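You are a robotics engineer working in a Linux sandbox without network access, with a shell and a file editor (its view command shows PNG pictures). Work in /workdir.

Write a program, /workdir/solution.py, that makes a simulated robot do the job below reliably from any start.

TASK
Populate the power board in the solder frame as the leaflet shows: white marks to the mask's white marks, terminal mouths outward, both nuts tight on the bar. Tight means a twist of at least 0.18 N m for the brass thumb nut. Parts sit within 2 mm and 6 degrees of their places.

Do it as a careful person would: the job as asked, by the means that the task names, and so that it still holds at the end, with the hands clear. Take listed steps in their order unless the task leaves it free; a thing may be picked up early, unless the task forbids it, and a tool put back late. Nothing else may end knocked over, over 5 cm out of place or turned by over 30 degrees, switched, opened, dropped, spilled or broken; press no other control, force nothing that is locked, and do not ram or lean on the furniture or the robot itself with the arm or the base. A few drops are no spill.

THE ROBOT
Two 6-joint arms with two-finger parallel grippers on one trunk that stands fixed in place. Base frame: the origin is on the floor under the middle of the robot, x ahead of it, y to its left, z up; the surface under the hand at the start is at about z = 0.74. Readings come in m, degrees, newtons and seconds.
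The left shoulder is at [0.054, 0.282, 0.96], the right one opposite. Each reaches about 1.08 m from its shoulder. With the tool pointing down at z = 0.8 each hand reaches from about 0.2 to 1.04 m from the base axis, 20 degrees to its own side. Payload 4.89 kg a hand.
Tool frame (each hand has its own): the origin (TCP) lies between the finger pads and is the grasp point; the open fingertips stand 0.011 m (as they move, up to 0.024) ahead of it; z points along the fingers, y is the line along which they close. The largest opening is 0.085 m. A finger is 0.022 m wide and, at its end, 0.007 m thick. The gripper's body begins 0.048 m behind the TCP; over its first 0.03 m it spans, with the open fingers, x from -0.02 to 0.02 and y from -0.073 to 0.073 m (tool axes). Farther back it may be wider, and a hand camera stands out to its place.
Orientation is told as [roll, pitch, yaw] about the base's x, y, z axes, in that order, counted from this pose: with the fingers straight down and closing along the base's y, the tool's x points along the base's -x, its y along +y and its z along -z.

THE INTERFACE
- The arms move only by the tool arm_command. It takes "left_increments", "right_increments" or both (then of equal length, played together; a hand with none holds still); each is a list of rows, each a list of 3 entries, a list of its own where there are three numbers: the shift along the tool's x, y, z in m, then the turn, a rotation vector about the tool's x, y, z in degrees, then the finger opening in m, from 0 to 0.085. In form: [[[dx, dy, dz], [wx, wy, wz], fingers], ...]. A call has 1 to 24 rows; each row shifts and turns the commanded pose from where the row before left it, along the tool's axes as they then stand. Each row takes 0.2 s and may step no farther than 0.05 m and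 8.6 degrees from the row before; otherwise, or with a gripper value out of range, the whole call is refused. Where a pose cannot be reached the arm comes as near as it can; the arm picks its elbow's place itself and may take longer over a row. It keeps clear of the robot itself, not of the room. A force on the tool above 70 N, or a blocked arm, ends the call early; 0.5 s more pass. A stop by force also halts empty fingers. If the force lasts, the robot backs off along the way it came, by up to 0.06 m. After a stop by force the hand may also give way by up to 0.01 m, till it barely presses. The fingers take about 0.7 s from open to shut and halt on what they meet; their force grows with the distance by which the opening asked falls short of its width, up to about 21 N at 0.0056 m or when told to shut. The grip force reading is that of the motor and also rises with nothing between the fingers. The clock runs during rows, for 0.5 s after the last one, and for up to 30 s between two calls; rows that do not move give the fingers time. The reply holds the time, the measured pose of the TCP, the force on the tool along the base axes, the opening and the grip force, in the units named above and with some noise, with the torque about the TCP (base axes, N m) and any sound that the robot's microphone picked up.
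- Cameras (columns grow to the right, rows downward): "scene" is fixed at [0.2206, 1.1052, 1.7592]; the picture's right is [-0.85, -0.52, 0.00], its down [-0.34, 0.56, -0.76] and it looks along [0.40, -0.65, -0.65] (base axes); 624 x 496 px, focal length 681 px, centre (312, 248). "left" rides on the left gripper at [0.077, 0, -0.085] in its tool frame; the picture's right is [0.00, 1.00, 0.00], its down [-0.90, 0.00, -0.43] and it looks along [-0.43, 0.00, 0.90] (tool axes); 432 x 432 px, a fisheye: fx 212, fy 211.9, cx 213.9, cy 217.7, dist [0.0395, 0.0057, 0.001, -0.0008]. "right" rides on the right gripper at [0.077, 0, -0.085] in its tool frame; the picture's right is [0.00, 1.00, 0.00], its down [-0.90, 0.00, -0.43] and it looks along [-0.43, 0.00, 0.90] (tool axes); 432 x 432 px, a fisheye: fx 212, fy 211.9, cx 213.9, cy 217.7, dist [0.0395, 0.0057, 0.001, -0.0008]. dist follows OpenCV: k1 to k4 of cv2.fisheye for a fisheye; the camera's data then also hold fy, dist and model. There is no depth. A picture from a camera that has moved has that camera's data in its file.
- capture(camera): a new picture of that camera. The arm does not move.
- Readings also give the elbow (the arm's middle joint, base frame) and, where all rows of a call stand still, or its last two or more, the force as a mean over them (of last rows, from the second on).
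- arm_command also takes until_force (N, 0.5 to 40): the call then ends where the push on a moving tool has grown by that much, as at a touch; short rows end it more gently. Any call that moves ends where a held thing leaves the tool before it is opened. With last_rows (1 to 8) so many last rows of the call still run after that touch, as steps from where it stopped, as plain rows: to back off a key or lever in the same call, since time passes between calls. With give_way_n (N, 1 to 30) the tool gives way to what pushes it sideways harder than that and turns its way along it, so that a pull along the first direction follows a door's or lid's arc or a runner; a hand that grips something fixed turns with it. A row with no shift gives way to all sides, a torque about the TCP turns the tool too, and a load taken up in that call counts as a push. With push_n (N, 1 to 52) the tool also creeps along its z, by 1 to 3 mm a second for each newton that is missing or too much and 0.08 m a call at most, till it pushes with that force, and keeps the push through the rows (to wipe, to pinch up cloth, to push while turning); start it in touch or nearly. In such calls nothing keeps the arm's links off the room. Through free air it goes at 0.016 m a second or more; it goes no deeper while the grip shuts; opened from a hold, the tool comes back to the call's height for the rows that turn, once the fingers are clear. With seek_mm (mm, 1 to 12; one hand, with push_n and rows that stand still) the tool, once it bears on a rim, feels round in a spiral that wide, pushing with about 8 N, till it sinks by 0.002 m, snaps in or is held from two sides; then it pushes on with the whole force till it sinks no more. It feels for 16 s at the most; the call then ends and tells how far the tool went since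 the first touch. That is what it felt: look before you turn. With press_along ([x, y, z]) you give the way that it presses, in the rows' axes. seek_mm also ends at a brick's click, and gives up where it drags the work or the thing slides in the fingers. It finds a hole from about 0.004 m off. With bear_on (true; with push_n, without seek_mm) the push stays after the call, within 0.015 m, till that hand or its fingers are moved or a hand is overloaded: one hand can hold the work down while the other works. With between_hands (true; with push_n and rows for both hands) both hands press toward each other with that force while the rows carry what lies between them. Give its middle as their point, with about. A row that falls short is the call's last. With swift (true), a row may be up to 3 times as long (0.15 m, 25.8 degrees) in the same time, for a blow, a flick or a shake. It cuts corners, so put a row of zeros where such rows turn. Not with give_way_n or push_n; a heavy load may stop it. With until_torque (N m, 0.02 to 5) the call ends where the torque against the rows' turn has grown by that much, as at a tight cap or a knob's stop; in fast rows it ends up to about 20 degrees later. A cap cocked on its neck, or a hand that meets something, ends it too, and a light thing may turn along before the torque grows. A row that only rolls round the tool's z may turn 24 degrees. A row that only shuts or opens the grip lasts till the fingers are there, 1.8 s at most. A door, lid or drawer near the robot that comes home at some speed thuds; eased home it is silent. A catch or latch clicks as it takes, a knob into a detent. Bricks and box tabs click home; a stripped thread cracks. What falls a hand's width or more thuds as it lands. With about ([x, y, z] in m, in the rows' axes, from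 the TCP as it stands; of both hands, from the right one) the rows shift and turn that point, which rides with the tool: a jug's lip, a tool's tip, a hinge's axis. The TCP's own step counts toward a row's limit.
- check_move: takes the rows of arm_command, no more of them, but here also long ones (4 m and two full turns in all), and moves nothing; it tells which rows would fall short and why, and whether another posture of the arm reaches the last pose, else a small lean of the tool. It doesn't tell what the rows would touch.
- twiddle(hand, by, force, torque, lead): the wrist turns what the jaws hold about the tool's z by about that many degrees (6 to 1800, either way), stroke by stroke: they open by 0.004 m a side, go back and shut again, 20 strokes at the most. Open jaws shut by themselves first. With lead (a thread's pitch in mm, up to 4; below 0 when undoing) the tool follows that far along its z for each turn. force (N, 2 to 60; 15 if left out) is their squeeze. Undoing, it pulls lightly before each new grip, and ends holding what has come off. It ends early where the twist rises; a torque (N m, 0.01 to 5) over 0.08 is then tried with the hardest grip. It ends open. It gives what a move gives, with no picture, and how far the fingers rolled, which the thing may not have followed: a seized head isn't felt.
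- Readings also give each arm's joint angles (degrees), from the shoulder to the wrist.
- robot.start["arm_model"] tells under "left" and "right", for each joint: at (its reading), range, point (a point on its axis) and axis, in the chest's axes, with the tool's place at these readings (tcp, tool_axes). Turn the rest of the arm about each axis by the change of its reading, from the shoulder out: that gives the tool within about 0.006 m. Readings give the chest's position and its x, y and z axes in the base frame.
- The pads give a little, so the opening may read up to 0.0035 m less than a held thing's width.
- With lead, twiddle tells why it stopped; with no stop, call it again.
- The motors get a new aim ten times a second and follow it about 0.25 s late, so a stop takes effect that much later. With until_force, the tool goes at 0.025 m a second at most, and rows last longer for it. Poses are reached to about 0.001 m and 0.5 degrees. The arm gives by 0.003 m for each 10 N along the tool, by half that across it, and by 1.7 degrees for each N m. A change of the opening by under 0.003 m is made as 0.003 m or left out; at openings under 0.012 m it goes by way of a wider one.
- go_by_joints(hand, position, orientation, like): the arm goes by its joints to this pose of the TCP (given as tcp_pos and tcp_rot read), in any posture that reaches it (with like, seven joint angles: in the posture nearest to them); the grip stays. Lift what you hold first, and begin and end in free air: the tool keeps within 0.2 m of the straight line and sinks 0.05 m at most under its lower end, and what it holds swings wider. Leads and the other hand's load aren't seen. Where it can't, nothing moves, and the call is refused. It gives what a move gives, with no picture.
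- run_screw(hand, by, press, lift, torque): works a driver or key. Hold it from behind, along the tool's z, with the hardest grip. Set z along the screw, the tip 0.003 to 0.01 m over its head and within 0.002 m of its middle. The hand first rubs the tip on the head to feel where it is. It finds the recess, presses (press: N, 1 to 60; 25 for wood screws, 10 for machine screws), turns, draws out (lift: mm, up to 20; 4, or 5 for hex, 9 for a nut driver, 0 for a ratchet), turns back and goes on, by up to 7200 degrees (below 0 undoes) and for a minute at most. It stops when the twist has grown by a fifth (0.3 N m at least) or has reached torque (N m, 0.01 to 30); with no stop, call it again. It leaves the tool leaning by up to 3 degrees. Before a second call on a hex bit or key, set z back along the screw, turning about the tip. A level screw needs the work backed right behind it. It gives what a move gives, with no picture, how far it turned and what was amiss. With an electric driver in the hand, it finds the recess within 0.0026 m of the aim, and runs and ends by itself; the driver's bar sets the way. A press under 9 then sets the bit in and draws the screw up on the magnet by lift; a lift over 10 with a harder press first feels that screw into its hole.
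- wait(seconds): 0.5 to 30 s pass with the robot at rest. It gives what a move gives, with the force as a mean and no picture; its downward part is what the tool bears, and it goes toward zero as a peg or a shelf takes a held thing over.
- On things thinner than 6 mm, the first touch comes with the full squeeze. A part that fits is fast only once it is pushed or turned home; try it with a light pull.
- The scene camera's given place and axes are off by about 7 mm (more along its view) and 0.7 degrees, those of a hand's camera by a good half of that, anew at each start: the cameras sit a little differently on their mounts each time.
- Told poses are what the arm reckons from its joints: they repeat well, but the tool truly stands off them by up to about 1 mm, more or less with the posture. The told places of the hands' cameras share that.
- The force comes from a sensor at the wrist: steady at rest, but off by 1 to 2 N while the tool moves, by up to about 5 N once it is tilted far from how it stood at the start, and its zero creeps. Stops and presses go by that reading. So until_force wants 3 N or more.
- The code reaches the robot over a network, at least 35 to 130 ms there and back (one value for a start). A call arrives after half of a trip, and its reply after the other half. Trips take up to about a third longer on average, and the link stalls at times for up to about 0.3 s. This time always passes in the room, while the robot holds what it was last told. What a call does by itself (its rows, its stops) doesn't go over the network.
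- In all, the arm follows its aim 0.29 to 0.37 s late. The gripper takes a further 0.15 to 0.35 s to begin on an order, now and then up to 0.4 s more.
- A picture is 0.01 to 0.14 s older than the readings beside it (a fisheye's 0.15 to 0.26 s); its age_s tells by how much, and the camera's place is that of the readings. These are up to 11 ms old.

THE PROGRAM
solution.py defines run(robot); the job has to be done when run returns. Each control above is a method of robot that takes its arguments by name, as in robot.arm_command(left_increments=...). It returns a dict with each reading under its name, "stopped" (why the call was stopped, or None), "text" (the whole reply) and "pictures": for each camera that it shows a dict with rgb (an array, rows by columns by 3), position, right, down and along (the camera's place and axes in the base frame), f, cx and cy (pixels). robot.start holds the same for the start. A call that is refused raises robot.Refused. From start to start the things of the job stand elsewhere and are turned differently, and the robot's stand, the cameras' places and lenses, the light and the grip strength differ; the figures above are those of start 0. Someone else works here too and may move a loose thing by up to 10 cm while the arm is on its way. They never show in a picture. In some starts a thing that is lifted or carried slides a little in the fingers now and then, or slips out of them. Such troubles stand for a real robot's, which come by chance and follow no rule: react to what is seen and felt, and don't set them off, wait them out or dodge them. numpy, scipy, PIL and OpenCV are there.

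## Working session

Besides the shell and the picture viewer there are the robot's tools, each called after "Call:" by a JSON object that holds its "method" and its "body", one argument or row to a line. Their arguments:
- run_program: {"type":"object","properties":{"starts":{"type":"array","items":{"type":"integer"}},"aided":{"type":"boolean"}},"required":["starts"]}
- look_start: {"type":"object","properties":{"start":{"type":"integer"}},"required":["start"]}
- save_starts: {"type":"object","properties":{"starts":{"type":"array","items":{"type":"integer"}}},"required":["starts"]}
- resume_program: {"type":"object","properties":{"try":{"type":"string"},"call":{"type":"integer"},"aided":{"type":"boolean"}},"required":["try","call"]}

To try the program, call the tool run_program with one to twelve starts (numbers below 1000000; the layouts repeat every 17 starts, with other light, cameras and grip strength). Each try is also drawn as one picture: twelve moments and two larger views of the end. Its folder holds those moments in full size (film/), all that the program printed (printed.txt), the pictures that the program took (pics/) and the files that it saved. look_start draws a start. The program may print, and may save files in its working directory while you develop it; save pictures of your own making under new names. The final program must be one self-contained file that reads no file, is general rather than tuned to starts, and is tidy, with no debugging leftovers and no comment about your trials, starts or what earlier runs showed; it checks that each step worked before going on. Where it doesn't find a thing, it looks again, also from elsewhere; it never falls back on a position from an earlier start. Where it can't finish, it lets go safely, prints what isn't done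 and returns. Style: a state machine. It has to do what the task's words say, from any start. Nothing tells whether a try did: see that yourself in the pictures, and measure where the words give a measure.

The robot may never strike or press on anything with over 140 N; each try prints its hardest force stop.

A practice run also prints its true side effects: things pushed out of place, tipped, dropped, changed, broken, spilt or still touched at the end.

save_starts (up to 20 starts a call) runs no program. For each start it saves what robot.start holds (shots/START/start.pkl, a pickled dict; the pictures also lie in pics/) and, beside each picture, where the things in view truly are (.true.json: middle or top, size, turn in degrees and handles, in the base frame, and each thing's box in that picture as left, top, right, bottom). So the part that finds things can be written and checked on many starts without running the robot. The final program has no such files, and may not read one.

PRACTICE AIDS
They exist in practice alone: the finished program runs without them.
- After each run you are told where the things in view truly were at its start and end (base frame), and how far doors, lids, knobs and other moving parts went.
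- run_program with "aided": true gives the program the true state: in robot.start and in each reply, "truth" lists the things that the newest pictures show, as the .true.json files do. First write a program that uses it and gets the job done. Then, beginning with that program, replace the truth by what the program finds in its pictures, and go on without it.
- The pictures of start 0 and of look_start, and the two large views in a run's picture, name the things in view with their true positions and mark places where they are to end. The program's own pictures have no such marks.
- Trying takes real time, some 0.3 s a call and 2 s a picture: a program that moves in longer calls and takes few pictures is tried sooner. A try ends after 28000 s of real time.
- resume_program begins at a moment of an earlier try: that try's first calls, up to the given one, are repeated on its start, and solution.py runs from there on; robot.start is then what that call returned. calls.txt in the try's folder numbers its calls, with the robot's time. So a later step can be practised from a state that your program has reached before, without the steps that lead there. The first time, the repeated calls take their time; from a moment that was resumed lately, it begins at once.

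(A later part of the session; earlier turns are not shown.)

```bash
cd /workdir && cat src/d_kinds.py; cat dev/harness.py
```

```text
# ---------------------------------------------------------------- what the things look like (sizes in mm)

LEAD = 4.5
WHITE, DARK = (1, 1, 1), (-1, -1, -1)
HALF_TURNS = [np.eye(4), turn(Z, 180), turn(X, 180), turn(Y, 180)]
BOX_RESTS = [np.eye(4), turn(X, 90), turn(Y, 90)]


def brick(width, depth, height, at=(0, 0, 0)):
    return block((-width / 2, width / 2), (-depth / 2, depth / 2), (-height / 2, height / 2)) + at


def slab(width, depth, z0, z1, at=(0, 0)):
    return brick(width, depth, z1 - z0, (*at, (z0 + z1) / 2))


class Cue:
    """A sign of how a thing is turned: some spots are lighter than others by about step (below 0: are not)."""

    def __init__(self, light, dark, normal, step=60.0, image="light", slack=-0.2):
        self.light, self.dark = np.array(light) * MM, np.array(dark) * MM
        self.normal, self.step, self.image, self.slack = np.array(normal, float), step, image, slack
        self.middle = self.light.mean(0)

    def judge(self, views, T):
        """For a stack of poses: near 1 where the sign shows, below 0 where it should show and does not."""
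        total, weights = 0.0, 0.25
        for view in views:
            ray = view.eye - T[:, :3, :3] @ self.middle - T[:, :3, 3]
            weight = np.clip(np.sum(unit(ray) * (T[:, :3, :3] @ self.normal), 1) + self.slack, 0, 0.5)
            weight *= np.minimum(0.16 / np.linalg.norm(ray, axis=1), 1.2) ** 2
            levels = []
            for spots in (self.light, self.dark):
                uv = view.project(put_each(T, spots))
                clear = view.clear(uv)
                weight = weight * np.clip(2 * clear.mean(1) - 1, 0, 1)
                levels.append(np.sum(view.read(view.map(self.image), uv) * clear, 1) / np.maximum(clear.sum(1), 1))
            rise = (levels[0] - levels[1]) / self.step
            total = total + weight * (np.clip(rise if self.step > 0 else 0.8 - abs(rise), -0.3, 1.3) - 0.3)
            weights = weights + weight
        return total / weights


class Stripe:
    """A white stripe on a round thing, about its -x: on a ring of spots it spans half degrees to either side."""

    STEP = 3
    TURNS = [flip @ turn(Z, angle) for flip in HALF_TURNS[::2] for angle in range(0, 360, 3)]

    def __init__(self, radius, heights, half, on_top=False):
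        outward = around(np.arange(180.0, 540, self.STEP))[:, None]
        self.spots = (outward * radius + np.array(heights)[:, None] * Z) * MM
        self.normals, self.half = outward * 0 + Z if on_top else outward, round(half / self.STEP)

    def judge(self, views, T):
        """Like a cue's, for a pose in all TURNS."""
        return np.concatenate([self.votes(views, base) for base in T[::len(self.spots)]])

    def votes(self, views, T):
        def ahead(values, steps):
            return np.array([np.roll(values, -k) for k in steps])

        spots, total, weights = put(T, self.spots), 0.0, 0.25
        for view in views:
            uv, ray = view.project(spots), view.eye - spots
            clear = view.clear(uv)
            light = np.sum(view.read(view.map("light"), uv) * clear, 1) / np.maximum(clear.sum(1), 1)
            seen = np.mean(clear * np.clip(np.sum(unit(ray) * (self.normals @ T[:3, :3].T), 2) - 0.45, 0, 0.4), 1)
            seen *= min(0.16 / np.linalg.norm(ray.mean((0, 1))), 1.2) ** 2
            for side in (1, -1):
                within, beyond = (side * (self.half + way * np.arange(1, 5)) for way in (-1, 1))
                rise = np.log(ahead(light, within).mean(0) + 15) - np.log(ahead(light, beyond).mean(0) + 15)
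                weight = ahead(seen, np.r_[within[:2], beyond[:2]]).min(0)
                weight *= ahead(seen, [within[3], beyond[3]]).min(0) > 0
                total, weights = total + weight * (np.clip(rise / 1.1, -0.3, 1.8) - 0.3), weights + weight
            dark = ahead(seen * np.clip((70 - light) / 30, 0, 1), range(2 - self.half, self.half - 1)).mean(0)
            total, weights = total - 2 * dark, weights + dark
        return total / weights


class Border:
    """A straight border of white print: its ends, the way out of the white, and its face's normal."""

    def __init__(self, start, end, outward, normal):
        self.points, self.outward, self.normal = np.linspace(start, end, 16) * MM, outward, normal
        self.slack, self.steepest = ((-1, -0.5, 0, 0.5, 1), 0.3) if normal[2] else ((0,), 0.5)

    def contrast(self, view, T):
        """For a stack of poses: from 0 to 1, how sharply the picture steps from white to dark along the border."""
        def pixels(step):
            return view.project(put_each(T, self.points + step * self.outward))

        uv, light = pixels(0.0), view.map("light")
        along = unit(uv[:, -1:] - uv[:, :1])
        out = along[..., ::-1] * [1, -1]
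        out = out * np.sign(np.sum(out * (pixels(MM) - uv), -1, keepdims=True))
        ray = unit(view.eye - T[:, :3, :3] @ self.points.mean(0) - T[:, :3, 3])
        facing = np.sum(ray * (T[:, :3, :3] @ self.normal), 1)
        seen = view.clear(uv) * np.clip((facing - self.steepest) * 12, 0, 1)[:, None]
        deep = view.read(light, pixels(-1.8 * MM))
        rises = [np.minimum(view.read(light, uv + (k - 0.8) * out), 1.3 * deep) - view.read(light, uv + (k + 0.8) * out)
                 for k in self.slack]
        return np.max([np.mean(seen * np.sqrt(np.clip(rise - 8, 0, 150) / 150), 1) for rise in rises], 0)


def lead_cue(leads, bottom):
    on = np.array([[x, y, bottom - z] for x, y in leads for z in (2.0, 2.8, 3.6)])
    return Cue(on, np.vstack([on + 3.5 * X, on - 3.5 * X]), -Z, 25.0, "ridge", 0.25)


def band_cue(width, depth, top):
    across = np.linspace(-0.35, 0.35, 5) * depth
    return Cue(block(np.array([2.2, 3.8]) - width / 2, across, [top]),
               block([7.6 - width / 2, width / 2 - 1.8], across, [top]), Z, 0.7, "shade")


class Kind:
    """A sort of thing.

    solids: its convex pieces, with their shades; edges: what shows in a picture;
    colour: its colour names; pale: those of its print and its glints;
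    turns: the turns that keep its outline, told apart by the cues; rests: how it may lie on a table;
    borders: the print that tells a round thing's turn more finely;
    faces: for each closing direction of a grip, the solid that the pads bear on (ends: the same for top and leads);
    alike: the turns about its upright axis that make no difference.
    """

    def __init__(self, name, colour, solids, edges=None, cues=(), turns=HALF_TURNS[:2], rests=BOX_RESTS[:1],
                 faces=(), leads=(), borders=(), pale="", alike=(0,), shades=None):
        self.name, self.colour, self.cues, self.rests = name, colour, cues, rests
        self.printed = " ".join([colour] + [word + "?" for word in pale.split()])
        self.shades = shades or [colour.split()[0]] * len(solids)
        self.solids = [solid * MM for solid in solids]
        self.edges, self.borders = edges or [Body(solid) for solid in solids], list(borders)
        self.turns, self.alike, self.leads = np.array(turns), alike, leads
        self.faces = [(around(angle), solid * MM) for angle, solid in faces]
        corners = np.vstack(self.solids)
        self.bottom, self.top = corners[:, 2].min(), corners[:, 2].max()
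        tips = [[x * MM, y * MM, self.bottom - LEAD * MM] for x, y in leads]
        self.corners, self.tips = np.vstack([corners] + tips), np.reshape(tips, (-1, 3))
        self.radius = np.linalg.norm(self.corners[:, :2], axis=1).max()
        self.round = len(faces) > 2
        self.ends = [(Z, self.corners)] if tips and cues else []


def box_part(name, colour, size, leads, cues, turns=HALF_TURNS, **more):
    body = brick(*size)
    return Kind(name, colour, [body], [Body(brick(*(np.array(size) - 0.4)))], cues + [lead_cue(leads, -size[2] / 2)],
                turns, BOX_RESTS, [(0, body), (90, body)], leads, **more)


def can_part(name, colour, diameter, height, pitch):
    r, h = diameter / 2, height / 2
    body, leads = drum(r, -h, h, 48), [(-pitch, 0), (pitch, 0)]
    cues = [Stripe(r, np.linspace(6.5 - h, h - 2.5, 9), 30), Stripe(0.78 * r, [h], 42, True), lead_cue(leads, -h)]
    borders = [Border(around(180.0 + 30 * s) * r + (6 - h) * Z, around(180.0 + 30 * s) * r + (h - 2) * Z,
                      around(180.0 + 120 * s), around(180.0 + 30 * s)) for s in (1, -1)]
    borders.append(Border((-0.58 * r, -0.6 * r, h), (-0.58 * r, 0.6 * r, h), X, Z))
    return Kind(name, colour, [body], [Body(drum(r - 0.15, 0.1 - h, h - 0.1, 48))], cues, Stripe.TURNS, BOX_RESTS[:2],
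                [(angle, body) for angle in range(0, 180, 15)], leads, borders, pale="white black")


def choke_part():
    base = slab(26, 17, -15.25, -6.25)
    ring = np.vstack([around(np.arange(0, 360, 12))[:, [0, 2, 1]] * (7.8 + 4.7 * np.cos(a)) + [0, 4.7 * np.sin(a), 2.75]
                      for a in np.radians(np.arange(-90, 91, 30))])
    disc = drum(12.5, -5, 5)[:, [0, 2, 1]] + [0, 0, 2.75]
    rests = [np.eye(4), turn(X, 102), turn(X, -102), turn(Y, 90), turn(Y, -90)]
    return Kind("choke", "black coil", [base, disc], [Body(base), Body(ring)], turns=HALF_TURNS[:1],
                rests=rests, faces=[(0, base), (90, disc)], leads=block((-8, 8), (-5, 5), [0])[:, :2],
                pale="orange green", alike=(0, 180))


def terminal_part():
    poles = np.array([-7.5, 0, 7.5])
    cues = [Cue(block(poles, (-1.6, 1.6), [11]), np.vstack([block(poles, (-4.8, 4.8), [11]),
                block((-3.75, 3.75), (-2.6, 2.6), [11])]), Z, 0.25, "shade")]
    cues += [Cue(block(poles, [7.5 * s], (-4, 8)), block(poles, [7.5 * s], (2, 3.5)), s * Y, -0.5 * s, "shade")
             for s in (1, -1)]
    return box_part("terminal", "grey", (24, 15, 22), [(x, 2.5) for x in poles], cues,
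                    [turn(Y, a) @ T for a in (0, 90) for T in HALF_TURNS])


def nut_part():
    head = drum(13, -5, 5)
    cues = [Cue(drum(4.6, z, z, 4), [[0, 0, z]], np.sign(z) * Z, 1.0, "brass") for z in (5, -11)]
    return Kind("nut", "brass", [head, drum(6, -11, -5)], [Body(drum(12.8, -5, 5))], cues, HALF_TURNS[::2],
                [turn(X, angle) for angle in (0, 180, 90, 55)], [(angle, head) for angle in range(0, 180, 30)],
                alike=range(0, 360, 30))


BIG = can_part("large capacitor", "black", 25, 35, 5)
PURPLE = can_part("purple capacitor", "purple", 18, 27, 3.75)
CHOKE, TERMINAL, NUT = choke_part(), terminal_part(), nut_part()
RELAY = box_part("relay", "black", (29, 14, 22), block((-10.6, 4, 10.5), (-3.8, 3.8), [0])[:, :2],
                 [band_cue(29, 14, 11)], pale="white")
TRANSFORMER = box_part("transformer", "blue", (33, 28, 27), [(-10, -10), (-10, 10), (7, -10), (7, 10)],
                       [band_cue(33, 28, 13.5)], [turn(X, a) @ T for a in (0, 90) for T in HALF_TURNS], pale="white")
FILM = box_part("film capacitor", "red", (27, 12, 22), [(-11, 0), (11, 0)],
                [Cue(block(range(-8, 9, 2), [6 * s], (1.5, 2.8)), block(range(-8, 9, 2), [6 * s], (-1.5, -2.8)),
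                     s * Y, 35.0) for s in (1, -1)], pale="pink white", alike=(0, 180))
PARTS = {CHOKE: 1, BIG: 2, FILM: 2, TRANSFORMER: 1, PURPLE: 2, TERMINAL: 2, RELAY: 2, NUT: 2}

# The frame's axes: x along its length, y away from the posts, z up from the table.
LEDGE, BOARD_TOP, PLATE_TOP, MASK_TOP, SHOULDER, BAR_TOP, STUD_TOP = 8.4, 10.0, 13.0, 18.0, 37.3, 47.3, 59.0
PITCH, THREAD = 1.0 * MM, 6.2 * MM
POSTS = [(-128, -44), (128, -44)]
PINS = [(-107.6, 36), (107.6, 36)]
HEAT_SINK = (0, 44)

# The leaflet's step, the part, the middle of its window, and the turn that brings mark to mark or mouth outward.
WINDOWS = [(4, CHOKE, (43, 43), 0), (4, BIG, (-43, 43), 90), (4, BIG, (-80, 43), 90),
           (5, FILM, (80, 43), 0), (5, FILM, (-30, 0), 90), (5, TRANSFORMER, (-70, 0), 0),
           (6, PURPLE, (38, 0), 180), (6, PURPLE, (76, 0), 90),
           (7, TERMINAL, (-75, -44), 0), (7, TERMINAL, (75, -44), 0),
           (7, RELAY, (-26, -44), 0), (7, RELAY, (26, -44), 0)]


def window_outline(kind, at, yaw):
    width, depth = np.ptp(kind.solids[0][:, :2], axis=0) / MM + 0.6
    return circle(width, at) if kind.round else oblong(*((depth, width) if yaw % 180 else (width, depth)), at)


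def frame_kind():
    posts = [drum(7.5, PLATE_TOP, SHOULDER, 24, at) for at in POSTS]
    solids = []
    for x, y, top in ((96, 60, LEDGE), (101, 65, PLATE_TOP)):
        solids += [slab(142 - x, 148, 0, top, ((142 + x) / 2 * s, 0)) for s in (1, -1)]
        solids += [slab(284, 74 - y, 0, top, (0, (74 + y) / 2 * s)) for s in (1, -1)]
    solids += [slab(284, 10, 0, 19, (0, 79 * s)) for s in (1, -1)] + posts
    solids += [drum(2.6, SHOULDER, STUD_TOP, 8, at) for at in POSTS] + [drum(2, PLATE_TOP, 25, 8, at) for at in PINS]
    edges = [Rim(oblong(192, 120), [(0, 3), (0, 8)], DARK, hole=True)]
    edges += [Rim(oblong(284, 10, (0, 79 * s)), [(0, 19)], WHITE) for s in (1, -1)] + [Body(post) for post in posts]
    label = np.arange(-28, 29, 4)
    cues = [Cue(block(label, [79], [19]), block(label, [-79], [19]), Z),
            Cue(block((-128, 128), (-47, -41), [SHOULDER]), block((-128, 128), (47, 41), [SHOULDER]), Z)]
    return Kind("frame", "slate", solids, edges, cues, shades=["black grey"] * len(solids))


def board_kind():
    sink = slab(34, 20, 1.6, 33.6, HEAT_SINK)
    spots = block((-12, -6, 0, 6, 12), (40, 44, 48), [12])
    return Kind("board", "green", [slab(200, 128, 0, 1.6), sink],
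                [Rim(oblong(200, 128), [(0, 1.6), (0, 0)], None), Body(sink, DARK, 1.5)],
                [Cue(spots * [1, -1, 1], spots, Z, 30.0)], faces=[(0, sink), (90, sink)],
                shades=["green", "black grey"])


def mask_kind():
    knob = drum(10, 15, 35)
    edges = [Rim(oblong(230, 136), [(0, 5), (0, 0)], (1, 0, -1)), Body(knob, DARK, 1.2)]
    edges += [Rim(window_outline(*window[1:]), [(0, 2.6), (0, 0)], (1, 0, -1), hole=True) for window in WINDOWS]
    label = block(np.arange(-22, 23, 4), (-64.5, -59.5), [5])
    return Kind("mask", "orange", [slab(230, 136, 0, 5), knob], edges, [Cue(label, label * [1, -1, 1], Z)],
                faces=[(angle, knob) for angle in range(0, 180, 15)], shades=["orange", "black"])


def bar_kind():
    body, pads, middle = brick(274, 16, 10), np.array([-75, -26, 26, 75]), brick(40, 16, 10)
    cues = [Cue(block((-119, 119), (-2, 2), [z]), block((-128, 128), (-1, 1), [z]), np.sign(z) * Z, 1.2, "blue")
            for z in (5, -5)]
    on, off = (np.add.outer(pads, steps).ravel() for steps in ((-4, 0, 4), (-16, -13, 13, 16)))
    cues += [Cue(block(off, [6 * s], [-7.2]), block(on, [6 * s], [-7.2]), s * Y, 0.6, "shade", 0.0) for s in (1, -1)]
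    cues.append(Cue(block(on, (-3, 3), [-9]), block(off, (-3, 3), [-5]), -Z, 1.2, "black", 0.0))
    kind = Kind("bar", "blue", [body] + [slab(15, 12, -9, -5, (x, 0)) for x in pads], [Body(body, step=1.5)], cues,
                HALF_TURNS[::2], BOX_RESTS[:2], [(90, middle)], alike=(0, 180), shades=["blue"] + ["black"] * 4)
    kind.ends = [(Z, middle * MM)]
    return kind


FRAME, BOARD, MASK, BAR = frame_kind(), board_kind(), mask_kind(), bar_kind()
FOAM = Kind("foam", "pink", [slab(178, 116, 0, 11)], [Rim(oblong(170, 108), [(0, 11)], (0, -1, 0))],
            turns=HALF_TURNS[:1])
LEAFLET_WIDTH, LEAFLET_HEIGHT, LEAFLET_RUN = 427, 260, 150
# dev harness: records replies, logs states, snapshots the job. MODE in /workdir/dev/cfg.py
import io, os, builtins, traceback, zlib
exec(open('/workdir/dev/base.py').read())
CFG={}; exec(open('/workdir/dev/cfg.py').read(),CFG)
KINDS={k.name:k for k in list(PARTS)+list(LARGE)}
CLS=dict(Job=Job,Arm=Arm,World=World,Thing=Thing,Step=Step,Grips=Grips,View=View)
def _mk(n): return CLS[n].__new__(CLS[n])
class Pk(pickle.Pickler):
    def persistent_id(s,o):
        if isinstance(o,Kind): return ('kind',o.name)
        if isinstance(o,Rec): return ('robot',)
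        if isinstance(o,type) and o.__name__ in CLS: return ('cls',o.__name__)
        if o is _mk: return ('mk',)
    def reducer_override(s,o):
        if type(o).__name__ in CLS and not isinstance(o,type): return _mk,(type(o).__name__,),o.__dict__
        return NotImplemented
def dumps(o): b=io.BytesIO(); Pk(b).dump(o); return zlib.compress(b.getvalue(),1)
def loads(b,robot):
    u=pickle.Unpickler(io.BytesIO(zlib.decompress(b))); u.persistent_load=lambda p: KINDS[p[1]] if p[0]=='kind' else robot if p[0]=='robot' else _mk if p[0]=='mk' else CLS[p[1]]
    return u.load()
class Stop(BaseException): pass
class Refused_(Exception): pass
class Rec:
    def __init__(s,robot,n=0,replay=None):
        s.r,s.n,s.replay=robot,n,replay; s.clock=(robot.start['clock'] if robot else 0); s.truth={}
        s.start=robot.start if robot else replay[0][2]; s.Refused=robot.Refused if robot else Refused_
        s.f=open('calls.pkl','wb') if robot else None
        if robot: s.keep('start',{},s.start)
    def keep(s,name,kw,r):
        r=dict(r); r['pictures']={k:dict(p,rgb=cv2.imencode('.png',np.ascontiguousarray(p['rgb']))[1]) for k,p in (r.get('pictures') or {}).items() if name=='capture'}
        pickle.dump((s.n,name,kw,r),s.f); s.f.flush()
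    def call(s,name,kw):
        if s.replay:
            if s.n+1 not in s.replay or s.replay[s.n+1][0]!=name: raise Stop('diverged at %d'%(s.n+1))
            s.n+=1; r=dict(s.replay[s.n][2]); r['pictures']={k:dict(p,rgb=cv2.imdecode(p['rgb'],1)) for k,p in r['pictures'].items()}
        else:
            r=getattr(s.r,name)(**kw); s.n+=1; s.keep(name,kw,r)
        s.clock=r.get('clock',s.clock); s.last=r
        if name=='capture' and r.get('truth'): s.truth=r['truth']
        side=[k[:-11] for k in kw if k.endswith('_increments')]
        snd=[l for l in r['text'].split('\n') if 'sound' in l.lower() or 'hear' in l.lower() or 'microph' in l.lower()]
        if side and (r['stopped'] or snd): log('    #%d %s %s F%s %s %s'%(s.n,side[0],{k:v for k,v in kw.items() if 'incr' not in k and k!='press_along'},r[side[0]+'_contact_force'],(r['stopped'] or '')[:170].replace('stopped in ',''),snd or ''))
        return r
    def __getattr__(s,name):
        if name.startswith('__'): raise AttributeError(name)
        return lambda **kw: s.call(name,kw)
LOG=[None]; _print=builtins.print
def log(*a): _print(*a,file=LOG[0],flush=True)
print=log
def mm(v): return (np.array(v)*1000).round(1)
def six(T): return np.r_[T[:3,3]*1000,np.degrees(cv2.Rodrigues(T[:3,:3])[0].ravel())].round(1)
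def tilt(T): return round(float(np.degrees(np.arccos(np.clip(abs(T[2,2]),0,1)))))
def show(t): return '%s@%s z%s x%s m%.2f s%.1f'%(t.kind.name,mm(t.at).round(),t.T[:3,2].round(2),t.T[:3,0].round(2),t.merit,t.sureness)
CROPS=[]
def hook(cls,name,after):
    f=getattr(cls,name)
    def g(self,*a,**k):
        pre=copy.copy(getattr(a[0],'T',None)) if a and isinstance(a[0],Thing) else copy.copy(getattr(self,'grip',None))
        r=f(self,*a,**k); after(self,a,r,pre); return r
    setattr(cls,name,g)
def crop(views,T,kind,text,tools=None):
    if CFG.get('CROPS'):
        for i,v in enumerate(views):
            P=T if tools is None else tools[i]
            CROPS.append(zoom(v,P[:3,3],.065 if kind in PARTS else .3,CFG.get('SIZE',200),[(P,kind.edges+kind.borders)],put(P,[[-.008,0,kind.top]]),True,text))
def h_grip(a,args,r,pre):
    d=a.grip@inv(pre); log('    fit_grip',a.side,len(args[0]),'share %.2f'%r[0],'move',mm(a.grip[:3,3]-pre[:3,3]),six(d)[3:],'off',mm(r[1]),'gap',mm(a.gap))
    crop(args[0],None,a.held.kind,'grip #%d %.2f'%(a.robot.n,r[0]),[v.tool@a.grip if v.arm is a else shift(r[1])@a.held.T for v in args[0]])
hook(Arm,'fit_grip',h_grip)
hook(Arm,'feel',lambda a,args,r,pre: log('    feel short %.1f'%(r*1000),*args[1:]))
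hook(Arm,'shut',lambda a,args,r,pre: log('    shut',r,'gap',mm(a.gap),'width',mm(args[1]),'F',a.force))
hook(World,'confirm',lambda w,a,r,pre:(log('    confirm',r,mm(a[0].at-pre[:3,3])),crop([a[1]],a[0].T,a[0].kind,'confirm %s'%r)))
hook(World,'misplacement',lambda w,a,r,pre:(log('    sits',len(a[2]),r and '%.1fmm %.1fdeg'%(r[0]*1000,r[1]),six(a[0].T@inv(w.frame.T@a[1]))[3:],mm(a[0].at-(w.frame.T@a[1])[:3,3]),'s%.2f'%a[0].sureness),crop(a[2],a[0].T,a[0].kind,'sits')))
def h_truth(w,a,r,pre):
    tr=ROB[0].truth if ROB[0] else None
    if tr and a[0].kind in PARTS:
        t=min(tr,key=lambda t:np.linalg.norm(np.array(t['centre'])[:2]-a[0].at[:2])); g=w.frame.T@a[1]
        log('    TRUE',t['name'],mm(np.array(t['centre'])-g[:3,3]),'yaw-goal %.1f'%wrap(t['yaw']-yaw_of(g)),'tilt',t['tilt'])
ROB=[None]
hook(World,'misplacement',h_truth)
hook(World,'fit_large',lambda w,a,r,pre: log('    fit_large',a[0].kind.name,len(a[1]),'%.2f'%r,mm(a[0].at-pre[:3,3]),'yaw %.2f'%wrap(yaw_of(a[0].T)-yaw_of(pre))))
hook(World,'identify',lambda w,a,r,pre:(log('    identify',a[0],mm(a[1][:2]),r and show(r)),r and a[3]==FINE and crop(views_of(a[1],a[2]),r.T,r.kind,'id %.2f s%.1f'%(r.merit,r.sureness))))
hook(Job,'seat',lambda j,a,r,pre: log('    seat',r,'off',mm((j.arm.T-a[0])[:3,3]),'F',j.arm.force,'tilt',tilt(j.arm.T)))
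hook(Job,'plan',lambda j,a,r,pre: r=='pick' and log('    plan',j.arm.side,'tilt',tilt(j.thing.T@j.grip.tools[0]),'w',mm(j.grip.widths),'merit',j.grip.merits.round(2),'spot',None if j.spot is None else mm(j.spot[:3,3])))
hook(Job,'calibrate',lambda j,a,r,pre: log('    mounts',*[(six(x.mount),x.cast) for x in j.arms.values()],'leaflet',mm(j.world.leaflet[:3,3]),'station',j.station,*['\n      '+show(t) for t in j.world.things if t.kind in LARGE]))
STATES='calibrate review survey find_frame choose look plan shove pick draw_out look_again carry inspect hand_over put_in check straighten put_aside set_down take_nut tighten find_dropped recover finish'.split()+CFG.get('MORE',[])
SNAP=[None]; COUNT={}
def wrap_state(name):
    f=getattr(Job,name)
    def g(j):
        rob=j.arms['left'].robot; COUNT[name]=COUNT.get(name,0)+1
        if SNAP[0]: pickle.dump((rob.n,name,dumps(j)),SNAP[0]); SNAP[0].flush()
        ROB[0]=rob
        if name=='choose' and CFG.get('FIRST'): CFG['FIRST'](j,globals())
        if CFG.get('STOP') and CFG['STOP'](j,name,rob): raise Stop('stop rule')
        if CFG.get('SKIP') and name in('choose','look','look_again') and j.todo and j.step.tries>CFG['SKIP'] and not any(a.held for a in j.arms.values()):
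            log('STOP SKIPPED',j.step.kind.name)
            if j.step.kind in LARGE: raise Stop('stuck')
            j.todo.pop(0); j.surveys=1; return 'choose'
        log('#%d t%.0f %s %s%s'%(rob.n,rob.clock,name.upper(),j.thing.kind.name if j.thing and name!='choose' else j.todo and j.step.kind.name,' (aside)'*j.aside))
        return f(j)
    setattr(Job,name,g)
for _n in STATES: wrap_state(_n)
def stream(p):
    f=open(p,'rb')
    while True:
        try: yield pickle.load(f)
        except EOFError: return
def snapshot(rundir,n,robot,state=None):
    return loads([b for k,s,b in stream(f'/workdir/runs/{rundir}/snaps.pkl') if k==n and state in(None,s)][0],robot)
def drive(j):
    try: j.run()
    except Stop as e: log('STOP',e)
    except Exception: log(traceback.format_exc()); _print(traceback.format_exc()[-700:])
def run(robot):
    LOG[0]=open('log.txt','w'); SNAP[0]=open('snaps.pkl','wb'); t0=time.time(); c0=time.process_time()
    if robot.start['clock']>0.5:
        d,n,*s=CFG['RESUME']; rec=Rec(robot,n); j=snapshot(d,n,rec,*s)
        if CFG.get('TWEAK'): CFG['TWEAK'](j,globals())
    else: rec=Rec(robot); j=Job(rec)
    drive(j)
    if CROPS: pickle.dump([cv2.imencode('.png',c)[1] for c in CROPS],open('crops.pkl','wb'))
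    _print('left',[s.kind.name for s in j.todo],'setbacks',j.setbacks,{k:v for k,v in COUNT.items() if k in('survey','find_frame','look_again','inspect','hand_over','put_aside','find_dropped','straighten','set_down')},'real %.0f cpu %.0f'%(time.time()-t0,time.process_time()-c0))
def replay(rundir,n=0,state=None):
    calls={k:(name,kw,r) for k,name,kw,r in stream(f'/workdir/runs/{rundir}/calls.pkl')}; calls[0]=calls[min(calls)]
    rec=Rec(None,n,calls); return snapshot(rundir,n,rec,state)
_sp=Arm.spin
def _spin(a,poses,**o):
    M=a.torque[2]; r=_sp(a,poses,**o)
    if a.opening==0: log('    spin',len(poses),o.get('until_torque'),'stop' if r else '-','gap',mm(a.gap),'F',a.force,'Mz %.2f'%(a.torque[2]-M),'z %.1f'%(a.T[2,3]*1000),'tilt',tilt(a.T))
    return r
Arm.spin=_spin
Grips.rake=0.0

_ta=Arm.torque_about; TW=[]
def _tq(a,p):
    r=_ta(a,p); TW.append(r)
    if len(TW)==11: log('    twists',(TW-np.linspace(TW[0],TW[-1],11)).round(2),'idle %.2f %.2f'%(TW[0],TW[-1])); TW.clear()
    return r
Arm.torque_about=_tq
hook(World,'fit_leaning',lambda w,a,r,pre: log('    fit_leaning sits',a[0].kind.name,'%.2f'%r[1]))

# practice only: let go of the held thing in mid-carry, to exercise the recovery
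_send=Arm.send; DROPPED=[]; JOB=[None]
_jr=Job.run
def _run(j): JOB[0]=j; _jr(j)
Job.run=_run
def _drop_send(a,poses,still=0,**o):
    j=JOB[0]; p=CFG.get('DROP',{}).get(a.held.kind.name,CFG.get('DROP',{}).get('parts',0) if a.held.kind in PARTS else 0) if a.held else 0
    if p and j and not o and len(poses)>CFG.get('ROWS',6) and not a.partner.held and DROPPED.count(len(j.todo))<CFG.get('TIMES',1) and j.state in('put_in','put_aside','hand_over','inspect'):
        rng=np.random.default_rng([a.robot.n,int(abs(a.world.frame.at[1])*1e2),CFG.get('SEED',0)])
        if rng.random()<p:
            DROPPED.append(len(j.todo)); k=int(rng.integers(0,max(min(len(poses),22)-2,1))); rows=[]; last=a.aim
            for i,T in enumerate(poses[:k+3]):
                s=inv(last)@T; last=T
                rows.append([s[:3,3].tolist(),np.degrees(cv2.Rodrigues(s[:3,:3])[0].ravel()).tolist(),0.0 if i<k else a.width+.012])
            a.robot.arm_command(**{a.side+'_increments':rows})
            a.note(a.robot.arm_command(**{a.side+'_increments':[[[0.]*3,[0.]*3,0.0]]*3})); a.aim=a.T
            log('    INJECTED drop at',mm(a.held.at).round(),'gap',mm(a.gap))
            if a.gap<a.width-5*MM: raise Dropped('the %s slipped out'%a.held.kind.name)
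            return a.follow([poses[-1]],still=still)
    return _send(a,poses,still,**o)
Arm.send=_drop_send
def h_dropped(j,a,r,pre):
    tr=j.arms['left'].robot.truth
    for t in tr or []:
        if j.thing.kind.name.split()[0] in t['name'].split(): log('    TRUE now',t['name'],mm(t['centre']),t['yaw'],t['tilt'])
hook(Job,'find_dropped',h_dropped)
Thing.tray=None
Job.misses=0; Job.review_due=False; Job.done=[]; Step.thing=None
World.failed_grips=[]
Job.early=[]
```

```bash
cd /workdir && grep -n "def look\b" -A60 src/i_job.py; grep -n "def look(" -A5 src/*.py; grep -n "def gaze" -A45 src/*.py; cat /tmp/d12.py; cat /tmp/y1.txt | head -80
```

```text
197:    def look(self):
198-        """Close-ups of the thing and of what lies around it."""
199-        world, thing = self.world, self.thing
200-        if thing.kind in LARGE:
201-            views = self.pictures(thing.at, 0.18, 3)
202-            if world.fit_loose(thing, views, self.step.tries > 1) < 0.5:
203-                world.find_large(thing.kind, views, HEIGHTS)
204-                return "choose"
205-            thing.T, thing.doubt = orient(thing.kind, thing.T, views, 0.2)[0], FINE
206-            world.renew(views, thing.at, thing.kind.radius + 0.02)
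207-            return "plan"
208-        views = self.pictures(thing.at, 0.145, 4)
209-        if (world.in_window(thing) or thing.at[2] > TABLE + BAR_TOP * MM) and world.fit_sunk(thing, views, True):
210-            return "plan"
211-        world.things.remove(thing)
212-        world.renew(views, thing.at, 0.06)
213-        there = [other for other in world.loose_parts() if other.distance(thing.at) < 0.012 and other.doubt == FINE]
214-        found = [other for other in there if other.kind is thing.kind and world.fit_part(other, views)]
215-        if not there and thing.merit > 0.9 and world.frame.distance(thing.at) < 0 and world.fit_part(thing, views):
216-            thing.merit, thing.doubt, found = 0.9, FINE, [thing]
217-            world.things.append(thing)
218-        if not found:
219-            return "choose"
220-        thing = self.thing = min(found, key=lambda other: other.distance(thing.at))
221-        for end in (1, -1):
222-            if thing.sureness < 0.45:
223-                views += self.pictures(thing.at, 0.13, 2, facing=end * thing.T[:3, 2 - (abs(thing.T[2, 2]) > 0.9)])
224-                world.fit_part(thing, views[-5:])
225-                thing.T, thing.sureness = orient(thing.kind, thing.T, world.unhidden(views, thing.at, thing))
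226-        if thing.sureness < 0.45 and world.tray_of(thing):
227-            standing = max(thing.T @ thing.kind.turns, key=lambda T: T[2, 2] + 0.1 * T[:3, 0] @ thing.T[:3, 0])
228-            thing.T = orient(thing.kind, standing, world.unhidden(views, thing.at, thing), 0.3)[0]
229-        return "plan" if self.aside or thing.kind is self.step.kind else "choose"
230-
231-    # ---- moving a thing
232-
233-    def plan(self):
234-        """Choose a hand and a grip; first clear away what is in the way, or move the thing to a better place."""
235-        world, thing = self.world, self.thing
236-        self.spot, self.passes, self.misses = None, 0, 0
237-        goals = [] if self.aside else self.goals()
238-        others = [other for other in world.loose_parts() if other is not thing]
239-        for nut in world.all(NUT) if goals and thing.kind is NUT else ():
240-            if apart(nut.T, goals[0]) < THREAD + 3 * MM:
241-                self.thing = nut
242-                return "take_nut"
243-        blockers = [other for other in others if goals and overlap(other, goals[0], thing.kind, 0.004)
244-                    or thing.kind in LARGE and overlap(other, thing.T, thing.kind, -0.002)
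245-                    and put(inv(thing.T), other.at)[2] > 0]
246-        station = self.station if thing.kind in PARTS or thing.T[2, 2] < 0.7 else None
247-        plan = None
248-        if not blockers or self.step.tries > 7:
249-            plan = goals and plan_carry(world, thing, grips_for(thing), goals, station)
250-            if not plan or plan[0] < 0.3:
251-                least = plan[0] + 0.2 if plan else NO_WAY
252-                self.spot, plan = plan_shift(world, thing, grips_for(thing), goals, station, least) or (None, plan)
253-            if not plan and thing.kind in PARTS:
254-                shifts = (plan_shift(world, thing, grips) for grips in last_resorts(thing))
255-                self.spot, plan = next(filter(None, shifts), (None, None))
256-        if not plan:
257-            near = sorted((other for other in others if thing.distance(other.at) < 0.045),
src/g_arm.py:195:    def look(self):
src/g_arm.py-196-        """A colour-balanced picture with both grippers marked as blocked."""
src/g_arm.py-197-        view = View(self.robot.capture(camera=self.side)["pictures"][self.side], self.mount)
src/g_arm.py-198-        self.lenses.append(inv(self.T) @ view.told)
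src/g_arm.py-199-        lens = np.mean(self.lenses, 0)
src/g_arm.py-200-        view.tool = view.told @ inv(pose(Rotation.from_matrix(lens[:3, :3]).as_matrix(), lens[:3, 3]))
--
src/i_job.py:197:    def look(self):
src/i_job.py-198-        """Close-ups of the thing and of what lies around it."""
src/i_job.py-199-        world, thing = self.world, self.thing
src/i_job.py-200-        if thing.kind in LARGE:
src/i_job.py-201-            views = self.pictures(thing.at, 0.18, 3)
src/i_job.py-202-            if world.fit_loose(thing, views, self.step.tries > 1) < 0.5:
src/g_arm.py:25:def gaze(target, yaw, tilt, distance, aside=0.0):
src/g_arm.py-26-    """The tool pose from which its camera has the target just clear of the fingers, or aside of them."""
src/g_arm.py-27-    camera = (turn(Z, yaw) @ turn(Y, -tilt))[:3, :3] @ HAND_DOWN @ LENS_AXES
src/g_arm.py-28-    return pose(camera, target - distance * camera @ unit(np.array([aside, -0.12, 1]))) @ inv(pose(LENS_AXES, LENS))
src/g_arm.py-29-
src/g_arm.py-30-
src/g_arm.py-31-def within_reach(side, T, spare=0.004):
src/g_arm.py-32-    """The pose (or stack of poses), drawn in toward the shoulder as far as the arm needs."""
src/g_arm.py-33-    T = T.copy()
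src/g_arm.py-34-    hip = HIP * [1, 1 if side == "left" else -1, 1]
src/g_arm.py-35-    for _ in range(3):
src/g_arm.py-36-        q = posture(side, T)
src/g_arm.py-37-        T[..., :3, 3] -= unit((q["centre"] - hip) * [1, 1, 0]) * np.maximum(spare - q["spare"], 0)[..., None]
src/g_arm.py-38-    return T
src/g_arm.py-39-
src/g_arm.py-40-
src/g_arm.py-41-def squared(kind, T):
src/g_arm.py-42-    """A thing's pose in the tool's frame as the shutting pads leave it: flat between them and in their middle."""
src/g_arm.py-43-    y = T[1, :3]
src/g_arm.py-44-    closing, solid = max(kind.faces + kind.ends, key=lambda face: abs(face[0] @ y))
src/g_arm.py-45-    closing = unit(y * [1, 1, 0]) if kind.round and not closing[2] else closing * np.sign(closing @ y)
src/g_arm.py-46-    middle = (solid.max(0) + solid.min(0)) / 2
src/g_arm.py-47-    rot = cv2.Rodrigues(np.cross(T[:3, :3] @ closing, Y))[0] @ T[:3, :3]
src/g_arm.py-48-    return pose(rot, put(T, middle) * [1, 0, 1] - rot @ middle)
src/g_arm.py-49-
src/g_arm.py-50-
src/g_arm.py-51-class Setback(Exception):
src/g_arm.py-52-    """A move went otherwise than planned."""
src/g_arm.py-53-
src/g_arm.py-54-
src/g_arm.py-55-class Dropped(Setback):
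src/g_arm.py-56-    """The held thing has left the fingers."""
src/g_arm.py-57-
src/g_arm.py-58-
src/g_arm.py-59-class Arm:
src/g_arm.py-60-    """One arm with its gripper and camera. held is the thing in its fingers and grip that thing's pose in the tool."""
src/g_arm.py-61-
src/g_arm.py-62-    def __init__(self, robot, side, world):
src/g_arm.py-63-        self.robot, self.side, self.world = robot, side, world
src/g_arm.py-64-        self.rest = tool_pose([0.55, 0.48 if side == "left" else -0.48, 1.0], [0, 0, 0])
src/g_arm.py-65-        self.opening, self.held, self.grip, self.width = WIDEST, None, None, 0.0
src/g_arm.py-66-        self.mount, self.cast, self.blur, self.lenses = np.eye(4), None, 8, []
src/g_arm.py-67-        self.partner = None
src/g_arm.py-68-        self.note(robot.start)
src/g_arm.py-69-        self.aim = self.T
src/g_arm.py-70-
exec(open('/workdir/dev/harness.py').read()); LOG[0]=io.StringIO()
import sys; CFG.pop('STOP')
fp=World.fit_part; ims=[]
def g(w,thing,views):
    vs = w.outline_views(views_of(thing.at, views, 5), thing)
    T, share = refine(thing.kind, thing.T, vs, thing.doubt + MM, 60 * thing.doubt, (3, 2, 1.5))
    _print('fit_part',show(thing),share,likeness(thing.kind,T,vs))
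    for v in vs: ims.append(zoom(v,thing.at,.07,300,[(T,thing.kind.edges)],free=True))
    return fp(w,thing,views)
World.fit_part=g
j=replay(sys.argv[1],int(sys.argv[2]),'look'); _print(j.look())
save('/workdir/v/a.png',tile(ims,4))
045_start117 221 large err 0.8
045_start117 264 large err 0.5
045_start117 489 purpl err -1.5
045_start117 533 purpl err -0.2
045_start119 205 large err 0.3
045_start119 284 large err -0.3
045_start119 515 purpl err -1.0
045_start119 577 purpl err -1.0
045_start123 252 large err -1.1
045_start123 319 large err -0.2
045_start123 555 purpl err -0.2
045_start123 598 purpl err 0.8
045_start127 177 large err -0.7
045_start127 235 large err -1.1
045_start127 457 purpl err -1.0
045_start127 544 purpl err -0.8
045_start129 260 large err -0.4
045_start129 334 large err 0.4
045_start129 499 purpl err 0.7
045_start129 554 purpl err -0.2
045_start130 274 large err -0.3
045_start130 368 large err 2.1
045_start130 574 purpl err -0.3
045_start130 721 purpl err -0.6
045_start130 735 purpl err 4.5
045_start130 749 purpl err 7.5
045_start130 763 purpl err 4.3
045_start131 194 large err 0.2
045_start131 237 large err -0.9
045_start131 392 purpl err 3.3
045_start131 450 purpl err -0.0
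045_start133 155 large err 0.1
045_start133 198 large err 1.3
045_start133 392 purpl err 1.0
045_start133 490 purpl err 1.1
041_start51 178 large err 1.0
041_start51 270 large err -2.7
041_start53 165 large err -0.3
041_start53 177 large err -0.2
041_start53 257 large err -0.0
041_start53 462 purpl err -0.0
041_start53 474 purpl err -1.9
041_start53 517 purpl err -1.3
041_start53 529 purpl err -1.2
041_start55 244 large err 1.9
041_start55 256 large err -0.6
041_start55 268 large err -1.9
041_start55 332 large err 0.9
041_start55 344 large err 0.5
041_start55 527 purpl err 7.6
041_start55 539 purpl err 1.6
041_start55 551 purpl err 0.0
041_start55 633 purpl err -2.3
041_start55 645 purpl err -1.3
041_start56 163 large err 0.7
041_start56 175 large err -1.4
041_start56 217 large err -1.2
041_start56 229 large err -0.1
041_start56 408 purpl err -0.1
041_start56 450 purpl err 0.5
041_start56 462 purpl err -0.3
041_start58 215 large err -1.1
041_start58 227 large err -1.4
041_start58 272 large err -1.3
041_start58 284 large err -0.2
041_start58 436 purpl err -2.0
041_start58 539 purpl err -2.4
041_start62 213 large err -1.2
041_start62 269 large err -0.5
041_start62 285 large err -0.6
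041_start62 726 purpl err -2.5
041_start62 738 purpl err -1.5
041_start62 812 purpl err 1.3
042_start62 600 purpl err -1.7
042_start62 612 purpl err 0.4
```

```bash
cd /workdir && cat src/c_fitting.py; ls /tmp/*.py | tail -30; ls -lt /tmp/*.py | head -5
```

```text
# ---------------------------------------------------------------- pictures and outline fitting


def hull_order(points):
    return cv2.convexHull(np.asarray(points, np.float32), returnPoints=False).ravel()


def along_loop(corners, step, trim=0.0):
    """Evenly spread points on a closed line, and the line's direction at each."""
    span = np.roll(corners, -1, 0) - corners
    length = np.linalg.norm(span, axis=1)
    ends = np.cumsum(length)
    s = np.arange(step / 2, ends[-1], step)
    k = np.searchsorted(ends, s)
    rest = ends[k] - s
    keep = (length[k] < 4 * trim) | (np.minimum(rest, length[k] - rest) >= trim)
    way = unit(span[k])
    return (corners[k] + way * (length[k] - rest)[:, None])[keep], way[keep]


def hull_seen_from(corners, eye):
    """The corners of a convex body that make up its outline, in order."""
    ahead = unit(corners.mean(0) - eye)
    side = unit(np.cross(ahead, [0.6, 0.48, 0.64] if abs(ahead @ [0.6, 0.48, 0.64]) < 0.9 else X))
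    ray = corners - eye
    depth = np.maximum(ray @ ahead, 1e-3)
    return corners[hull_order(1000 * np.c_[ray @ side, ray @ np.cross(ahead, side)] / depth[:, None])]


class Body:
    """A convex body, told by its corners; its edges in a picture are its outline."""

    def __init__(self, corners, tone=None, step=0.8):
        self.corners, self.tone, self.step = corners * MM, tone, step * MM

    def edges(self, eye):
        points, way = along_loop(hull_seen_from(self.corners, eye), self.step, 1.2 * MM)
        outward = unit(np.cross(way, points - eye))
        return points, way, outward * np.sign(np.sum(outward * (points - self.corners.mean(0)), 1))[:, None]


class Rim:
    """The edge of a plate or of a hole in it; levels are the (outward step, height) of its profile."""

    def __init__(self, outline, levels, tone, hole=False, step=2.5):
        self.points, self.way = along_loop(np.c_[outline, np.zeros(len(outline))] * MM, step * MM, 1.2 * MM)
        self.outward = np.cross(self.way, Z) * (-1 if hole else 1)
        self.levels, self.tone = np.array(levels, float) * MM, tone

    def edges(self, eye):
        ray = eye - self.points - self.levels[0, 1] * Z
        slope = np.sum(ray * self.outward, 1) / np.maximum(ray[:, 2], 1e-3)
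        level = self.levels[np.argmax(self.levels[:, 0] - slope[:, None] * self.levels[:, 1], 1)]
        return self.points + self.outward * level[:, :1] + Z * level[:, 1:], self.way, self.outward


def oblong(width, depth, at=(0, 0)):
    return np.array([[-1, -1], [1, -1], [1, 1], [-1, 1]]) * [width / 2, depth / 2] + at


def circle(diameter, at=(0, 0)):
    return around(np.arange(0, 360, 7.5))[:, :2] * diameter / 2 + at


TABLE_COLOUR = np.array([190.0, 190.0, 169.0])


def all_of(*terms):
    return np.clip(np.minimum.reduce(terms), -1, 1)


def colour_evidence(rgb, name):
    """From -1 to 1: how surely each pixel of a balanced picture has one of the named colours.

    A name that ends in "?" is that of a print: it counts neither for a pixel nor against it.
    """
    r, g, b = np.moveaxis(rgb + 10, -1, 0)
    warm, cool, light = np.log(r / g), np.log(b / g), np.maximum(np.maximum(r, g), b) - 10
    rules = dict(
        table=lambda: all_of((0.075 - np.hypot(warm, cool + 0.115)) / 0.025, (light - 80) / 20),
        white=lambda: all_of((0.13 - abs(warm)) / 0.04, (0.11 - abs(cool - 0.05)) / 0.03, (light - 110) / 25),
        grey=lambda: all_of((0.13 - abs(cool - warm - 0.14)) / 0.06, (0.11 - abs(warm + 0.06)) / 0.04,
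                            (light - 50) / 25),
        black=lambda: all_of((92 - light) / 25, (0.5 - abs(warm)) / 0.15, (0.6 - abs(cool)) / 0.15),
        slate=lambda: all_of((135 - light) / 25, (0.45 - abs(warm)) / 0.1, (0.25 - abs(cool - 0.15)) / 0.08),
        red=lambda: all_of((warm - 0.52) / 0.15, (cool + 0.45) / 0.15, (0.3 - cool) / 0.15),
        pink=lambda: all_of((0.17 - abs(warm - 0.29)) / 0.06, (0.13 - abs(cool - 0.09)) / 0.05, (light - 110) / 25),
        purple=lambda: all_of((cool - 0.3) / 0.12, (warm - 0.02) / 0.1, (light - 45) / 20),
        blue=lambda: all_of((cool - 0.2) / 0.08, (-0.17 - warm) / 0.12, (light - 70) / 20),
        green=lambda: all_of((-0.22 - warm) / 0.12, (0.08 - cool) / 0.08, (light - 55) / 20),
        orange=lambda: all_of((warm - 0.2) / 0.08, (-0.25 - cool) / 0.12, (cool + 0.35 + 2.2 * warm) / 0.2),
        coil=lambda: all_of((np.maximum(warm, 0) - cool - 0.24) / 0.08,
                            np.maximum((0.26 - warm) / 0.08, (130 - light) / 20), (0.6 - warm - 0.4 * cool) / 0.15),
        brass=lambda: all_of((-0.28 - 2.4 * abs(warm - 0.12) - cool) / 0.15, (light - 55) / 20))
    return np.maximum.reduce([0.6 * rules[word[:-1]]() - 0.4 if word.endswith("?") else rules[word]()
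                              for word in name.split()]).astype(np.float32)


class View:
    """One picture of a hand camera with its pose, and the part of it that nothing blocks."""

    def __init__(self, picture, mount=np.eye(4)):
        self.rgb = picture["rgb"].astype(np.float32)
        self.maps = {}
        u, _, vt = np.linalg.svd(np.array([picture[k] for k in ("right", "down", "along")], float).T)
        self.told = pose(u @ vt, picture["position"])
        self.focal = float(picture["f"]), float(picture["fy"])
        self.middle = float(picture["cx"]), float(picture["cy"])
        self.bend = [float(k) for k in picture["dist"]]
        self.free = np.zeros(self.rgb.shape[:2], np.uint8)
        cv2.circle(self.free, tuple(np.round(self.middle).astype(int)), int(self.focal[0] * 1.08), 1, -1)
        self.free[:4] = self.free[-4:] = self.free[:, :4] = self.free[:, -4:] = 0
        self.mount(mount)

    def mount(self, correction):
        self.T = self.told @ correction
        self.eye = self.T[:3, 3]

    def moved(self, step):
        """The same picture, as if the camera had been carried along by this step."""
        other = copy.copy(self)
        other.told = step @ self.told
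        other.mount(inv(self.told) @ self.T)
        return other

    def table_tint(self, start, widths):
        """The logs of the table's red and blue over its green, and its green, as this camera shows them."""
        sample = cv2.blur(self.rgb, (3, 3))[::4, ::4][self.free[::4, ::4] > 0]
        sample = sample[sample.min(1) > 70]
        tint, found, green = np.log(sample[:, ::2] / sample[:, 1:2]), start, 185.0
        for width in widths:
            near = np.linalg.norm(tint - found, axis=1) < width
            if near.sum() > 400:
                found, green = np.median(tint[near], 0), np.median(sample[near, 1])
        return found, green

    def balance(self, cast):
        """Scale the colours so that the table gets its standard colour."""
        green = self.table_tint(cast, (0.04, 0.03))[1]
        self.rgb *= (TABLE_COLOUR / green / np.exp([cast[0], 0, cast[1]])).astype(np.float32)

    def map(self, name):
        """A picture-sized map: "light", its log "shade", "ridge" (thin light lines) or the evidence for colours."""
        if name not in self.maps:
            if name == "light":
                self.maps[name] = self.rgb.min(2)
            elif name == "shade":
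                self.maps[name] = np.log(self.map("light") + 15)
            elif name == "ridge":
                thin = cv2.morphologyEx(self.map("light"), cv2.MORPH_TOPHAT, np.ones((5, 5), np.uint8))
                self.maps[name] = cv2.dilate(thin, cv2.getStructuringElement(cv2.MORPH_CROSS, (3, 3)))
            else:
                self.maps[name] = colour_evidence(cv2.GaussianBlur(self.rgb, (0, 0), 0.6), name)
            for old in list(self.maps)[:-5]:
                del self.maps[old]
        return self.maps[name]

    def pixels(self, Q):
        """Where points given in the camera's frame show."""
        x, y = Q[..., 0], Q[..., 1]
        r = np.sqrt(x * x + y * y) + 1e-12
        off = np.minimum(np.arctan2(r, Q[..., 2]), 1.9)
        t, (k1, k2, k3, k4) = off * off, self.bend
        scale = off * (1 + t * (k1 + t * (k2 + t * (k3 + t * k4)))) / r
        return np.stack([x * scale * self.focal[0] + self.middle[0], y * scale * self.focal[1] + self.middle[1]], -1)

    def project(self, points):
        kind = np.float32 if points.size > 9000 else float
        return self.pixels((points.astype(kind) - self.eye.astype(kind)) @ self.T[:3, :3].astype(kind))

    def without(self, bodies, margin=2):
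        """The same view with the pixels of these convex bodies marked as blocked."""
        other = copy.copy(self)
        other.free = self.free.copy()
        for corners in bodies:
            if put(inv(self.T), corners)[:, 2].max() > 0.005:
                rim = self.project(along_loop(hull_seen_from(corners, self.eye), 1.5 * MM)[0])
                rim = [np.round(rim * 8).astype(np.int32)]
                cv2.fillPoly(other.free, rim, 0, shift=3)
                cv2.polylines(other.free, rim, True, 0, 2 * margin + 1, shift=3)
        return other

    def read(self, image, uv, how=cv2.INTER_LINEAR):
        grid = uv.reshape(-1, uv.shape[-2], 2).astype(np.float32)
        return cv2.remap(image, grid, None, how).reshape(uv.shape[:-1] + image.shape[2:])

    def clear(self, uv):
        return self.read(self.free, uv, cv2.INTER_NEAREST) > 0

    def find_edges(self, T, piece, reach):
        """Search across each model edge for the picture's edge: (points, normals, offsets, number sought)."""
        points, way, outward = piece.edges(put(inv(T), self.eye))
        if not len(points):
            return points, np.zeros((0, 2)), np.zeros(0), 0
        uv = self.project(put(T, points))
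        along = unit(self.project(put(T, points + 1e-4 * way)) - uv)
        normal = along[:, ::-1] * [1, -1]
        normal *= np.sign(np.sum(normal * (self.project(put(T, points + 1e-4 * outward)) - uv), 1))[:, None]
        s = np.arange(-reach - 1, reach + 1.01, 0.5)
        line = uv[:, None] + s[:, None] * normal[:, None]
        colours = sum(self.read(self.rgb, line + k * along[:, None], cv2.INTER_CUBIC) for k in (-1, 0, 1)) / 3
        change = colours[:, :-2] - colours[:, 2:]
        rise = np.linalg.norm(change, axis=2) if piece.tone is None else change @ unit(np.array(piece.tone))
        inner = rise[:, 1:-1]
        peaks = inner * (inner >= rise[:, :-2]) * (inner >= rise[:, 2:]) * self.clear(line)[:, 2:-2]
        best = np.argmax(peaks * np.exp(-0.7 * (s[2:-2] / reach) ** 2), 1)
        rows = np.arange(len(best))
        a, b, c = rise[rows, best], rise[rows, best + 1], rise[rows, best + 2]
        offset = s[best + 2] + 0.25 * np.clip((a - c) / np.minimum(a - 2 * b + c, -1e-6), -1, 1)
        seen = self.clear(uv)
        ok = seen & (peaks[rows, best] > 7)
        return points[ok], normal[ok], (np.sum(normal * uv, 1) + offset)[ok], int(seen.sum())


def fit_outline(views, pieces, place, spread, reaches_px=(5, 3, 2, 1.5), mount=None):
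    """Fit parameters so that the model's edges meet the pictures' edges.

    place(x, k) is the model's pose for view k and spread the prior deviation of each parameter;
    mount(x), if given, is the camera's correction. Returns x and the share of edge points that agree.
    """
    spread = np.asarray(spread, float)
    x, share = np.zeros(len(spread)), 0.0

    def camera(view, x):
        return view.T if mount is None else view.told @ mount(x)

    def misfit(x):
        return np.concatenate([np.sum(view.pixels(put(inv(camera(view, x)) @ place(x, k), points)) * normal, 1) - level
                               for k, (view, (points, normal, level)) in enumerate(zip(views, found))])

    for reach in reaches_px:
        found, sought = [], 0
        for k, view in enumerate(views):
            T = view.T @ inv(camera(view, x)) @ place(x, k)
            hits = [view.find_edges(T, piece, reach) for piece in pieces]
            found.append([np.concatenate([hit[i] for hit in hits]) for i in range(3)])
            sought += sum(hit[3] for hit in hits)
        r = misfit(x)
        if len(r) < 8:
            return x, 0.0
        slope = np.stack([(misfit(x + 1e-5 * e) - r) / 1e-5 for e in np.eye(len(x))], 1)
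        step = np.zeros(len(x))
        for width in np.geomspace(0.6 * reach, max(0.2 * reach, 0.4), 8):
            weight = 0.7 / (1 + ((r + slope @ step) / width) ** 2) ** 2 / width ** 2
            step = -np.linalg.solve(slope.T @ (weight[:, None] * slope) + np.diag(spread ** -2.0),
                                    slope.T @ (weight * r) + x * spread ** -2.0)
        x = x + step
        share = np.sum(abs(misfit(x)) < 0.7) / max(sought, 1)
    return x, share

/tmp/e1.py
/tmp/e2.py
/tmp/e3.py
/tmp/e4.py
/tmp/e5.py
/tmp/e6.py
/tmp/e7.py
/tmp/e8.py
/tmp/e9.py
/tmp/f1.py
/tmp/full.py
/tmp/sol.py
/tmp/sol_test.py
/tmp/t.py
/tmp/t1.py
/tmp/t10.py
/tmp/t11.py
/tmp/t12.py
/tmp/t13.py
/tmp/t14.py
/tmp/t2.py
/tmp/t3.py
/tmp/t4.py
/tmp/t5.py
/tmp/t6.py
/tmp/t7.py
/tmp/t8.py
/tmp/t9.py
/tmp/y0.py
/tmp/z.py
-rw-r--r-- 1 agent agent   2816 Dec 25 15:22 /tmp/y0.py
-rw-r--r-- 1 agent agent    602 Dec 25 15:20 /tmp/d12.py
-rw-r--r-- 1 agent agent 144966 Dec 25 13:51 /tmp/built.py
-rw-r--r-- 1 agent agent   1662 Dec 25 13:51 /tmp/e9.py
-rw-r--r-- 1 agent agent    142 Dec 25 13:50 /tmp/e8.py
```

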